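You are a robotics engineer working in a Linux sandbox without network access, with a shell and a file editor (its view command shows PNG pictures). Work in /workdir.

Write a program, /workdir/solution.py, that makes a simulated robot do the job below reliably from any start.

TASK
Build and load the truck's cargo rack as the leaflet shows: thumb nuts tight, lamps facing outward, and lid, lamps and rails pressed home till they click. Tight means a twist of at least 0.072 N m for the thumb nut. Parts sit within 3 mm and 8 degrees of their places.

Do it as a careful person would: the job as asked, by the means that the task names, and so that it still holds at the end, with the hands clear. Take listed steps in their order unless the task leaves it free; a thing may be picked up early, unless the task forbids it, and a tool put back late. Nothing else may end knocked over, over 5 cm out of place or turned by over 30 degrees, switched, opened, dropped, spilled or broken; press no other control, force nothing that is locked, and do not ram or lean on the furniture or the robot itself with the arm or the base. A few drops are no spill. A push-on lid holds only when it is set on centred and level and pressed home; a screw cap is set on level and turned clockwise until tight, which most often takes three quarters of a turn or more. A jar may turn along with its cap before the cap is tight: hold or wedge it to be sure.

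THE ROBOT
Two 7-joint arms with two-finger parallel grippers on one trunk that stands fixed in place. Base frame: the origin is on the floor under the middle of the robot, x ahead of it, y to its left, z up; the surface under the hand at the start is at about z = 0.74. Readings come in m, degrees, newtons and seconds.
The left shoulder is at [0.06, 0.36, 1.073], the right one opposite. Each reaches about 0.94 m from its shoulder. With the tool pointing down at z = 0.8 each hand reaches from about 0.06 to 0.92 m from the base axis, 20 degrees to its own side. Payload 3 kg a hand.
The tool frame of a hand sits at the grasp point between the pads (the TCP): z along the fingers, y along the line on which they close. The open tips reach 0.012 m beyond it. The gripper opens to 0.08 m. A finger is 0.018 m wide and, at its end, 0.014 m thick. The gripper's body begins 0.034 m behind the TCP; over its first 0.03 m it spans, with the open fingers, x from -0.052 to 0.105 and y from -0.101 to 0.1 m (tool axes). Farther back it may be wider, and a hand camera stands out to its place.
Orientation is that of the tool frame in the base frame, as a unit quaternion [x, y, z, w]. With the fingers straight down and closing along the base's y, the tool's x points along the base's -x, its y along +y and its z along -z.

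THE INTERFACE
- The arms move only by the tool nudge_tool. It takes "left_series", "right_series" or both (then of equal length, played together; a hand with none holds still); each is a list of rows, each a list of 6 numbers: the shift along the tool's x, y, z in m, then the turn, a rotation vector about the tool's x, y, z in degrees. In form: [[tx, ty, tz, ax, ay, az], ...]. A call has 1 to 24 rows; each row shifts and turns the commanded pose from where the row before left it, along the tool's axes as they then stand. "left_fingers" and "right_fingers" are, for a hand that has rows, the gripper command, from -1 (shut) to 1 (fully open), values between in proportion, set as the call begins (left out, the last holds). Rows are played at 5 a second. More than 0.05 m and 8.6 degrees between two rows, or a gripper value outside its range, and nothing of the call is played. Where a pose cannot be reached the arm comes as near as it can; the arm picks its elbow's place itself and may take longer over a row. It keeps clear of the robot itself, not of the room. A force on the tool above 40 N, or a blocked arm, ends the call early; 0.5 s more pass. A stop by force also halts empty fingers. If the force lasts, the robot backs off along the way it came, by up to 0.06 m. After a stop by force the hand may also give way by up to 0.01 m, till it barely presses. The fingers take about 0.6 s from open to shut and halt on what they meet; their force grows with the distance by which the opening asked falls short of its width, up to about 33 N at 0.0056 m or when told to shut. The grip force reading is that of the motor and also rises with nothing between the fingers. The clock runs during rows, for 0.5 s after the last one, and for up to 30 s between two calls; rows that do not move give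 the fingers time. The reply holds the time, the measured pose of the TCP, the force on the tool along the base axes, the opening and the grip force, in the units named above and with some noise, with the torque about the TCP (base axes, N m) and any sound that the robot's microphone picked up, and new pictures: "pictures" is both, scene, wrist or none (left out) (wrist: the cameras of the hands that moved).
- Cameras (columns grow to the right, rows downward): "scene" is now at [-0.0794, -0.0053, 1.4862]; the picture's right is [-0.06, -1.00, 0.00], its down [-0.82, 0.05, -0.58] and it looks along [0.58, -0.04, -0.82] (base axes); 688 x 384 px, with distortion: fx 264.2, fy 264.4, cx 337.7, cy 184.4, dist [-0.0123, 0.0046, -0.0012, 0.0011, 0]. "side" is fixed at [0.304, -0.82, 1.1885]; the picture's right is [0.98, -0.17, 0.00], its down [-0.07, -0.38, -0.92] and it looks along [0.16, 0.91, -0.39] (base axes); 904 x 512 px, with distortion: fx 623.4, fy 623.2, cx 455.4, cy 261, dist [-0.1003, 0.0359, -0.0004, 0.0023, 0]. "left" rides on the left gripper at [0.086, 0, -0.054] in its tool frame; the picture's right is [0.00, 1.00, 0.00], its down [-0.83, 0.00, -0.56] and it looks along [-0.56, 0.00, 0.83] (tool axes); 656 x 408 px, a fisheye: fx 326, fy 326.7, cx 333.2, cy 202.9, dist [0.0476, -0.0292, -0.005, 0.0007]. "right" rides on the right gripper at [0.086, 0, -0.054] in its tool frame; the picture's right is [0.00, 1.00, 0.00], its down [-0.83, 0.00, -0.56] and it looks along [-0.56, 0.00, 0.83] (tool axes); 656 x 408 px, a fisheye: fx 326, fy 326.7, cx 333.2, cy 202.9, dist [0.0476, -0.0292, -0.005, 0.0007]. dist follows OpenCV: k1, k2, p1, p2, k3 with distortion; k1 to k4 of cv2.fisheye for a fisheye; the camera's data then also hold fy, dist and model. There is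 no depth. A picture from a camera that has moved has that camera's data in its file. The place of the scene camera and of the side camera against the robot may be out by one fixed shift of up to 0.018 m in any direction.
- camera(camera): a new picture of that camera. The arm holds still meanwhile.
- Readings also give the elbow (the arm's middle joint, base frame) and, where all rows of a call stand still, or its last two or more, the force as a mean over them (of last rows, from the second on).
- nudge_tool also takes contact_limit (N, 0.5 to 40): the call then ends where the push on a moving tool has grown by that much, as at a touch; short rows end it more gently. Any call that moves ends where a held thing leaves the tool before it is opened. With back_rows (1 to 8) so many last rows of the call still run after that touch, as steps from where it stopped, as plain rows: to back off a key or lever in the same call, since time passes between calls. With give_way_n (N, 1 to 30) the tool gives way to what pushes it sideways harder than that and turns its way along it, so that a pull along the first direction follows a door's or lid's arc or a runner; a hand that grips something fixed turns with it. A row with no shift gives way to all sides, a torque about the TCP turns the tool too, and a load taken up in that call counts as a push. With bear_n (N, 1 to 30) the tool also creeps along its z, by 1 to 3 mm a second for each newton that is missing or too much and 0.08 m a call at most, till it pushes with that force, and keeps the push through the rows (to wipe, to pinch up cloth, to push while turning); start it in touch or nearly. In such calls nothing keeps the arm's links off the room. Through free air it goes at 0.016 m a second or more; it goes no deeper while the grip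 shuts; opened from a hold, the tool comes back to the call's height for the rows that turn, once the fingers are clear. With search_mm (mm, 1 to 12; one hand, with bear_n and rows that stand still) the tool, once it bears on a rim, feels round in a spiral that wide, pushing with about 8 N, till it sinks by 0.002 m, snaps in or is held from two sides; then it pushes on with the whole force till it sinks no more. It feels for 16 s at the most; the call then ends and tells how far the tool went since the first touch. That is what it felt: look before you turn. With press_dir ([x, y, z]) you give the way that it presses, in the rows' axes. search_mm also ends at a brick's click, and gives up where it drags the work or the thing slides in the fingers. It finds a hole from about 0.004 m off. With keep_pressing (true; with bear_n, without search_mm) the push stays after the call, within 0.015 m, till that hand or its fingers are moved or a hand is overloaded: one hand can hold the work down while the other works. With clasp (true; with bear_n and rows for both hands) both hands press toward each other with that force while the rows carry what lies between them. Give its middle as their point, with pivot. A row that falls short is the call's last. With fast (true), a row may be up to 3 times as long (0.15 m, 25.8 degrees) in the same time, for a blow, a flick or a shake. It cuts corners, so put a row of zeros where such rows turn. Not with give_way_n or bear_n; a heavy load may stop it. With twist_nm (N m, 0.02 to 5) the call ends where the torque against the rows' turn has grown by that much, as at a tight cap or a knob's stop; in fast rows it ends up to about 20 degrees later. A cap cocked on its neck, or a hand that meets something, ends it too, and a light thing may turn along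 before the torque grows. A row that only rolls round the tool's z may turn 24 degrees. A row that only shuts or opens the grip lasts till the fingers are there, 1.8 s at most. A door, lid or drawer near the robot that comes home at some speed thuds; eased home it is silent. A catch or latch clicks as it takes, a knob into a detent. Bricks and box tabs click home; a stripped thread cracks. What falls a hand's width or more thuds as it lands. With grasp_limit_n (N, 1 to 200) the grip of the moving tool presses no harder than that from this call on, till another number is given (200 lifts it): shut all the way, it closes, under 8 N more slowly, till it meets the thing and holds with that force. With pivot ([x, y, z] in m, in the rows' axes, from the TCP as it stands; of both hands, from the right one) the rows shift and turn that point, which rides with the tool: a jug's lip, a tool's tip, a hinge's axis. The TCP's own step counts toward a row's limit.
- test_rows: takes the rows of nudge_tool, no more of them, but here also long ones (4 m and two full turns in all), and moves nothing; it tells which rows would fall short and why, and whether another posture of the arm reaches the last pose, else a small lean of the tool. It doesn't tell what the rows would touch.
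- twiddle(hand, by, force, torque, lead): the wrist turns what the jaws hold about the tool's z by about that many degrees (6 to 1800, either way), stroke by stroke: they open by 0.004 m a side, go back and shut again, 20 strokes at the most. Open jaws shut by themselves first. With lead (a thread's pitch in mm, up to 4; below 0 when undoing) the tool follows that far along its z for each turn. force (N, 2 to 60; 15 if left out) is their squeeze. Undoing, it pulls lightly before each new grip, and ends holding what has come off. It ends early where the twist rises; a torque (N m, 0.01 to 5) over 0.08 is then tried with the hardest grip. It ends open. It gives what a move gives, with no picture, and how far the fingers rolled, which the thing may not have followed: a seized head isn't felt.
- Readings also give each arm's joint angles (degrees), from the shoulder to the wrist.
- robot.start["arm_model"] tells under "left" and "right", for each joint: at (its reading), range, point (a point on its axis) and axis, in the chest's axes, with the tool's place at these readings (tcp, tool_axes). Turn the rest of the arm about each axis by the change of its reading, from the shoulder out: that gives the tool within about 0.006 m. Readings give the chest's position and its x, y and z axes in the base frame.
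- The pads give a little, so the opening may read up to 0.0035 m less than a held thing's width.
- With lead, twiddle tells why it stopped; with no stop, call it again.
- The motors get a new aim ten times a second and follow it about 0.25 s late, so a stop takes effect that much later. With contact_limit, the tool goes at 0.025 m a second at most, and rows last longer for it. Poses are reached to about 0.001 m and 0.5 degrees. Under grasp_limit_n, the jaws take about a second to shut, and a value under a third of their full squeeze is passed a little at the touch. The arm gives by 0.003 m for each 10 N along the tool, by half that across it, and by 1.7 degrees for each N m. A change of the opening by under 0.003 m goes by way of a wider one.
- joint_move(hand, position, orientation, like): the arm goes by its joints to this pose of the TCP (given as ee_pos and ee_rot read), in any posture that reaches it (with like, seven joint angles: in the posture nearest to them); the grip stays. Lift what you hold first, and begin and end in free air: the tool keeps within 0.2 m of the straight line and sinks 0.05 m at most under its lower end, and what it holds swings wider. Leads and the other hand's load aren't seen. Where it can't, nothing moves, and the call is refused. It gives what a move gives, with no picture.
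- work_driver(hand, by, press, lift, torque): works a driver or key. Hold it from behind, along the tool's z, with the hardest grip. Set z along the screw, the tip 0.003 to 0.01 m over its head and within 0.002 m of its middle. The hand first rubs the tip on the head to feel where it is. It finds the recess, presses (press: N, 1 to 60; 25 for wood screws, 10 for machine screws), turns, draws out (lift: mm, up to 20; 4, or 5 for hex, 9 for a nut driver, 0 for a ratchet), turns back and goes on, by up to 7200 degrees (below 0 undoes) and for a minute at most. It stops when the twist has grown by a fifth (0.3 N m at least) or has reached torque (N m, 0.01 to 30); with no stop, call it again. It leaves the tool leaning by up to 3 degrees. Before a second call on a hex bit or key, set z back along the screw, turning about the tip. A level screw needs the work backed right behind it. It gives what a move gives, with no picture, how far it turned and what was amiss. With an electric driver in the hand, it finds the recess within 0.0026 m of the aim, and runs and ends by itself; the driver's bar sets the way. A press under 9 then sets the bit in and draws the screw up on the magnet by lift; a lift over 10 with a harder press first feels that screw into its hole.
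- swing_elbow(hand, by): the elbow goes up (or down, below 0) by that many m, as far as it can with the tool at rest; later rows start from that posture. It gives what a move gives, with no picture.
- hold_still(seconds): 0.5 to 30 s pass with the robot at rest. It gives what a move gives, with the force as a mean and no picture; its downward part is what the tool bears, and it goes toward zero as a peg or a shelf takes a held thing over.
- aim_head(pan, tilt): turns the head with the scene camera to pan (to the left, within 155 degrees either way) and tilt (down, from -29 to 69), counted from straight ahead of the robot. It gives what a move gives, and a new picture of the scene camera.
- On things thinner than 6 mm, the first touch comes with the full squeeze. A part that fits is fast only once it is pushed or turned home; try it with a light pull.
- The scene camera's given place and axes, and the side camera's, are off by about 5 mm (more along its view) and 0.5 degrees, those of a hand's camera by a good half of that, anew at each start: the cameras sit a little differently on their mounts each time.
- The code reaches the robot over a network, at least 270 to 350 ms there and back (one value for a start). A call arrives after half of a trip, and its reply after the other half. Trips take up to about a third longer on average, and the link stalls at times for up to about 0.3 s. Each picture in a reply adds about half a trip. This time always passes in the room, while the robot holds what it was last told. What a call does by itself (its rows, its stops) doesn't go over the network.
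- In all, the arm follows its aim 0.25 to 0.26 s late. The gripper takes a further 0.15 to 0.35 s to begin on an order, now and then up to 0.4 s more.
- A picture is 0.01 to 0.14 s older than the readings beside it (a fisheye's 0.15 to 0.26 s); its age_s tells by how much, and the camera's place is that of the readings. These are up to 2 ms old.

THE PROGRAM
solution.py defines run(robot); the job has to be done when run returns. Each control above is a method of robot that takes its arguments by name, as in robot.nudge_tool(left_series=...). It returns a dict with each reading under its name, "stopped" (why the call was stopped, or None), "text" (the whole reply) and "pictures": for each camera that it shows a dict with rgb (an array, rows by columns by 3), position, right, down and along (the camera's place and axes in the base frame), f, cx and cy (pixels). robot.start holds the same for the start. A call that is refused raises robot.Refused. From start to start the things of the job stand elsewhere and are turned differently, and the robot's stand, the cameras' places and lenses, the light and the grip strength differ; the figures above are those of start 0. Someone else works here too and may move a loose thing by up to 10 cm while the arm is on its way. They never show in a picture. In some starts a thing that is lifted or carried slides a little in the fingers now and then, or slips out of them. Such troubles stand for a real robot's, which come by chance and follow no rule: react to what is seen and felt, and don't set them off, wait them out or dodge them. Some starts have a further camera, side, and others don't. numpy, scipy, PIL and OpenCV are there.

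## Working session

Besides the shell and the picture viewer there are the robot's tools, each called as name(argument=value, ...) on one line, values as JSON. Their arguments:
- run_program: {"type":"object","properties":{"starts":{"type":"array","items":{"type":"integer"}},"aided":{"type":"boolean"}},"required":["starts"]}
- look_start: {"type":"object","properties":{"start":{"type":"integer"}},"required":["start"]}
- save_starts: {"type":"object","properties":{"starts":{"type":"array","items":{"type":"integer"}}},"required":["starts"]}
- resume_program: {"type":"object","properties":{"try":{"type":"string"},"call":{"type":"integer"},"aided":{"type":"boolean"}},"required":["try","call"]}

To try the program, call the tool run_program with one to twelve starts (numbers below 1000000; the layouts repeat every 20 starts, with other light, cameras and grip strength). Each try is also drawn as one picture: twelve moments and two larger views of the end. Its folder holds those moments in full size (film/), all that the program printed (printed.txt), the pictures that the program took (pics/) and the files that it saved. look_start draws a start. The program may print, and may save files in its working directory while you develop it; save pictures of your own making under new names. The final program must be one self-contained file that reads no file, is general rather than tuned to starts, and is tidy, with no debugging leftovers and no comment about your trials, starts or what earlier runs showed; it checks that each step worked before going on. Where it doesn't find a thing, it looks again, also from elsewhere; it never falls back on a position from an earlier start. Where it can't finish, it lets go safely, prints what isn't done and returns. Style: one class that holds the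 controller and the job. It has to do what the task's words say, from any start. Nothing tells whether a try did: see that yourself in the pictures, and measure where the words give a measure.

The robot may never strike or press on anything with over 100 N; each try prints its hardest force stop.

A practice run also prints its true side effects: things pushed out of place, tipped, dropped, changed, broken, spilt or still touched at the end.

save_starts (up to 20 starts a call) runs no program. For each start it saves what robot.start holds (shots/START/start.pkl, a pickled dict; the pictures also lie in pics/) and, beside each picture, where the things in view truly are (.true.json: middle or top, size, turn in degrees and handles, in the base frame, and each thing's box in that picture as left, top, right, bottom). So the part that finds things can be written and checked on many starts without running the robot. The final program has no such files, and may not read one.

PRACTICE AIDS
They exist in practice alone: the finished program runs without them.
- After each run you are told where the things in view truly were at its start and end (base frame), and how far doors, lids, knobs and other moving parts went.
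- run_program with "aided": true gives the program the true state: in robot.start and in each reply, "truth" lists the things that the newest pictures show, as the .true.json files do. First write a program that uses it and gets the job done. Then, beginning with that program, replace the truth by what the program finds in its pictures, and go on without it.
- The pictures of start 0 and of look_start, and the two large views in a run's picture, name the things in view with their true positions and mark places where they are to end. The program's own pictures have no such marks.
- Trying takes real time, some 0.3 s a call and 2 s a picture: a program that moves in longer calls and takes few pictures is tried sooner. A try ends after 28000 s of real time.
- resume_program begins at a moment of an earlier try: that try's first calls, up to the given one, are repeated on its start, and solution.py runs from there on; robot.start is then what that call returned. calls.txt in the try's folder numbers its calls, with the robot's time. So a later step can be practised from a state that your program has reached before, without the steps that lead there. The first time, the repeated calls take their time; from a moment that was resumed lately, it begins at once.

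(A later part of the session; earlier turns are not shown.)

run_program(starts=[0,1,2,3], aided=true)

```text
start 0: the program ran to its end; ended at 312 s after 46 calls; force stops 0; side effects: none; picture: runs/008_start0/film.png
truly, at the start (base frame, m): cargo rack deck middle [0.434, 0.036, 0.762], turned -91.0 degrees; sand ladder middle [0.343, 0.259, 0.752], turned -105.0 degrees; sand ladder middle [0.403, 0.243, 0.752], turned -105.0 degrees; red jerry can middle [0.497, 0.267, 0.764], turned 2.0 degrees; green jerry can middle [0.475, 0.199, 0.764], turned -18.0 degrees; blue jerry can middle [0.281, 0.058, 0.764], turned 45.0 degrees; model cool box middle [0.356, -0.293, 0.755], turned -180.0 degrees; model gas bottle middle [0.375, -0.207, 0.763], turned -154.0 degrees; model fire extinguisher middle [0.426, -0.194, 0.763], turned 55.0 degrees; model tool chest middle [0.627, -0.202, 0.751], turned -88.0 degrees; thumb nut middle [0.673, 0.268, 0.748], turned -54.0 degrees; thumb nut middle [0.557, 0.202, 0.748], turned -164.0 degrees; cool box lid middle [0.303, -0.107, 0.747], turned 70.0 degrees; model spot lamp middle [0.318, -0.215, 0.757], turned 44.0 degrees; model spot lamp middle [0.281, -0.008, 0.757], turned -33.0 degrees; model spot lamp middle [0.4, -0.152, 0.757], turned 2.0 degrees
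truly, at the end (base frame, m): cargo rack deck middle [0.433, 0.042, 0.762], turned -92.0 degrees; sand ladder middle [0.466, 0.056, 0.764], turned -92.0 degrees; sand ladder middle [0.466, 0.055, 0.769], turned -92.0 degrees; red jerry can middle [0.497, 0.267, 0.764], turned 2.0 degrees; green jerry can middle [0.475, 0.199, 0.764], turned -18.0 degrees; blue jerry can middle [0.281, 0.058, 0.764], turned 45.0 degrees; model cool box middle [0.356, -0.293, 0.755], turned -180.0 degrees; model gas bottle middle [0.375, -0.207, 0.763], turned -154.0 degrees; model fire extinguisher middle [0.426, -0.194, 0.763], turned 55.0 degrees; model tool chest middle [0.627, -0.202, 0.751], turned -88.0 degrees; thumb nut middle [0.468, 0.091, 0.78], turned -100.0 degrees; thumb nut middle [0.474, -0.008, 0.766], turned 83.0 degrees; cool box lid middle [0.303, -0.107, 0.747], turned 70.0 degrees; model spot lamp middle [0.318, -0.215, 0.757], turned 44.0 degrees; model spot lamp middle [0.281, -0.008, 0.757], turned -33.0 degrees; model spot lamp middle [0.4, -0.152, 0.757], turned 2.0 degrees
/workdir/runs/008_start0 2

start 1: the program ran to its end; ended at 161 s after 55 calls; force stops 0; side effects: none; picture: runs/008_start1/film.png
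truly, at the start (base frame, m): cargo rack deck middle [0.453, -0.006, 0.762], turned -92.0 degrees; sand ladder middle [0.287, 0.235, 0.752], turned -97.0 degrees; sand ladder middle [0.348, 0.227, 0.752], turned -97.0 degrees; red jerry can middle [0.533, 0.178, 0.764], turned -171.0 degrees; green jerry can middle [0.611, 0.148, 0.764], turned 92.0 degrees; blue jerry can middle [0.326, 0.108, 0.764], turned 13.0 degrees; model cool box middle [0.328, -0.199, 0.755], turned -85.0 degrees; model gas bottle middle [0.399, -0.228, 0.763], turned -64.0 degrees; model fire extinguisher middle [0.581, -0.179, 0.763], turned 28.0 degrees; model tool chest middle [0.315, -0.117, 0.751], turned -133.0 degrees; thumb nut middle [0.338, -0.059, 0.748], turned -143.0 degrees; thumb nut middle [0.539, 0.274, 0.748], turned 6.0 degrees; cool box lid middle [0.454, -0.284, 0.747], turned -94.0 degrees; model spot lamp middle [0.408, -0.167, 0.757], turned 15.0 degrees; model spot lamp middle [0.551, -0.299, 0.757], turned 140.0 degrees; model spot lamp middle [0.595, -0.121, 0.757], turned 42.0 degrees
truly, at the end (base frame, m): cargo rack deck middle [0.453, -0.005, 0.762], turned -91.0 degrees; sand ladder middle [0.287, 0.235, 0.752], turned -97.0 degrees; sand ladder middle [0.348, 0.227, 0.752], turned -97.0 degrees; red jerry can middle [0.418, 0.092, 0.778], turned -92.0 degrees; green jerry can middle [0.456, 0.09, 0.778], turned -91.0 degrees; blue jerry can middle [0.493, 0.09, 0.778], turned -92.0 degrees; model cool box middle [0.423, 0.028, 0.769], turned -91.0 degrees; model gas bottle middle [0.399, -0.228, 0.763], turned -64.0 degrees; model fire extinguisher middle [0.581, -0.179, 0.763], turned 28.0 degrees; model tool chest middle [0.315, -0.117, 0.751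], turned -133.0 degrees; thumb nut middle [0.338, -0.059, 0.748], turned -143.0 degrees; thumb nut middle [0.539, 0.274, 0.748], turned 6.0 degrees; cool box lid middle [0.423, 0.028, 0.786], turned -92.0 degrees; model spot lamp middle [0.408, -0.167, 0.757], turned 15.0 degrees; model spot lamp middle [0.551, -0.299, 0.757], turned 140.0 degrees; model spot lamp middle [0.595, -0.121, 0.757], turned 42.0 degrees
/workdir/runs/008_start1 2

start 2: the program ran to its end; ended at 165 s after 56 calls; force stops 0; side effects: none; picture: runs/008_start2/film.png
truly, at the start (base frame, m): cargo rack deck middle [0.599, 0.032, 0.762], turned -89.0 degrees; sand ladder middle [0.575, 0.236, 0.752], turned -85.0 degrees; sand ladder middle [0.636, 0.242, 0.752], turned -85.0 degrees; red jerry can middle [0.464, 0.089, 0.764], turned 81.0 degrees; green jerry can middle [0.542, 0.325, 0.764], turned 7.0 degrees; blue jerry can middle [0.481, 0.019, 0.764], turned 139.0 degrees; model cool box middle [0.497, -0.187, 0.755], turned -100.0 degrees; model gas bottle middle [0.497, -0.292, 0.763], turned -9.0 degrees; model fire extinguisher middle [0.738, -0.193, 0.763], turned -167.0 degrees; model tool chest middle [0.787, -0.256, 0.751], turned -11.0 degrees; thumb nut middle [0.509, 0.203, 0.748], turned 42.0 degrees; thumb nut middle [0.733, 0.258, 0.748], turned 77.0 degrees; cool box lid middle [0.47, -0.058, 0.747], turned -145.0 degrees; model spot lamp middle [0.43, 0.012, 0.757], turned -157.0 degrees; model spot lamp middle [0.753, -0.102, 0.757], turned -77.0 degrees; model spot lamp middle [0.736, -0.29, 0.757], turned 117.0 degrees
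truly, at the end (base frame, m): cargo rack deck middle [0.599, 0.031, 0.762], turned -89.0 degrees; sand ladder middle [0.575, 0.236, 0.752], turned -85.0 degrees; sand ladder middle [0.636, 0.242, 0.752], turned -85.0 degrees; red jerry can middle [0.464, 0.089, 0.764], turned 81.0 degrees; green jerry can middle [0.542, 0.325, 0.764], turned 7.0 degrees; blue jerry can middle [0.481, 0.019, 0.764], turned 139.0 degrees; model cool box middle [0.497, -0.187, 0.755], turned -100.0 degrees; model gas bottle middle [0.566, 0.0, 0.777], turned 13.0 degrees; model fire extinguisher middle [0.568, -0.042, 0.777], turned -88.0 degrees; model tool chest middle [0.629, -0.038, 0.765], turned -88.0 degrees; thumb nut middle [0.509, 0.203, 0.748], turned 42.0 degrees; thumb nut middle [0.733, 0.258, 0.748], turned 77.0 degrees; cool box lid middle [0.47, -0.058, 0.747], turned -145.0 degrees; model spot lamp middle [0.43, 0.012, 0.757], turned -157.0 degrees; model spot lamp middle [0.652, -0.077, 0.771], turned -89.0 degrees; model spot lamp middle [0.618, -0.078, 0.771], turned -87.0 degrees
/workdir/runs/008_start2 2

start 3: the program ran to its end; ended at 96 s after 28 calls; force stops 0; side effects: none; picture: runs/008_start3/film.png
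truly, at the start (base frame, m): cargo rack deck middle [0.451, 0.093, 0.762], turned -90.0 degrees; sand ladder middle [0.371, 0.387, 0.752], turned -95.0 degrees; sand ladder middle [0.433, 0.382, 0.752], turned -95.0 degrees; red jerry can middle [0.595, 0.252, 0.764], turned -177.0 degrees; green jerry can middle [0.562, 0.373, 0.764], turned 6.0 degrees; blue jerry can middle [0.485, 0.32, 0.764], turned -73.0 degrees; model cool box middle [0.335, 0.168, 0.755], turned -98.0 degrees; model gas bottle middle [0.324, -0.201, 0.763], turned 108.0 degrees; model fire extinguisher middle [0.323, 0.252, 0.763], turned 164.0 degrees; model tool chest middle [0.464, -0.188, 0.751], turned 2.0 degrees; thumb nut middle [0.536, 0.265, 0.748], turned 111.0 degrees; thumb nut middle [0.272, 0.223, 0.748], turned 23.0 degrees; cool box lid middle [0.307, 0.062, 0.747], turned 9.0 degrees; model spot lamp middle [0.329, -0.064, 0.757], turned -67.0 degrees; model spot lamp middle [0.575, -0.176, 0.757], turned 2.0 degrees; model spot lamp middle [0.399, -0.148, 0.757], turned -93.0 degrees
truly, at the end (base frame, m): cargo rack deck middle [0.45, 0.094, 0.762], turned -91.0 degrees; sand ladder middle [0.371, 0.387, 0.752], turned -95.0 degrees; sand ladder middle [0.433, 0.382, 0.752], turned -95.0 degrees; red jerry can middle [0.595, 0.252, 0.764], turned -177.0 degrees; green jerry can middle [0.562, 0.373, 0.764], turned 6.0 degrees; blue jerry can middle [0.485, 0.32, 0.764], turned -73.0 degrees; model cool box middle [0.335, 0.168, 0.755], turned -98.0 degrees; model gas bottle middle [0.324, -0.201, 0.763], turned 108.0 degrees; model fire extinguisher middle [0.323, 0.252, 0.763], turned 164.0 degrees; model tool chest middle [0.464, -0.188, 0.751], turned 2.0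 degrees; thumb nut middle [0.536, 0.265, 0.748], turned 111.0 degrees; thumb nut middle [0.272, 0.223, 0.748], turned 23.0 degrees; cool box lid middle [0.307, 0.062, 0.747], turned 9.0 degrees; model spot lamp middle [0.329, -0.064, 0.757], turned -67.0 degrees; model spot lamp middle [0.575, -0.176, 0.757], turned 2.0 degrees; model spot lamp middle [0.399, -0.148, 0.757], turned -93.0 degrees
/workdir/runs/008_start3 2
```

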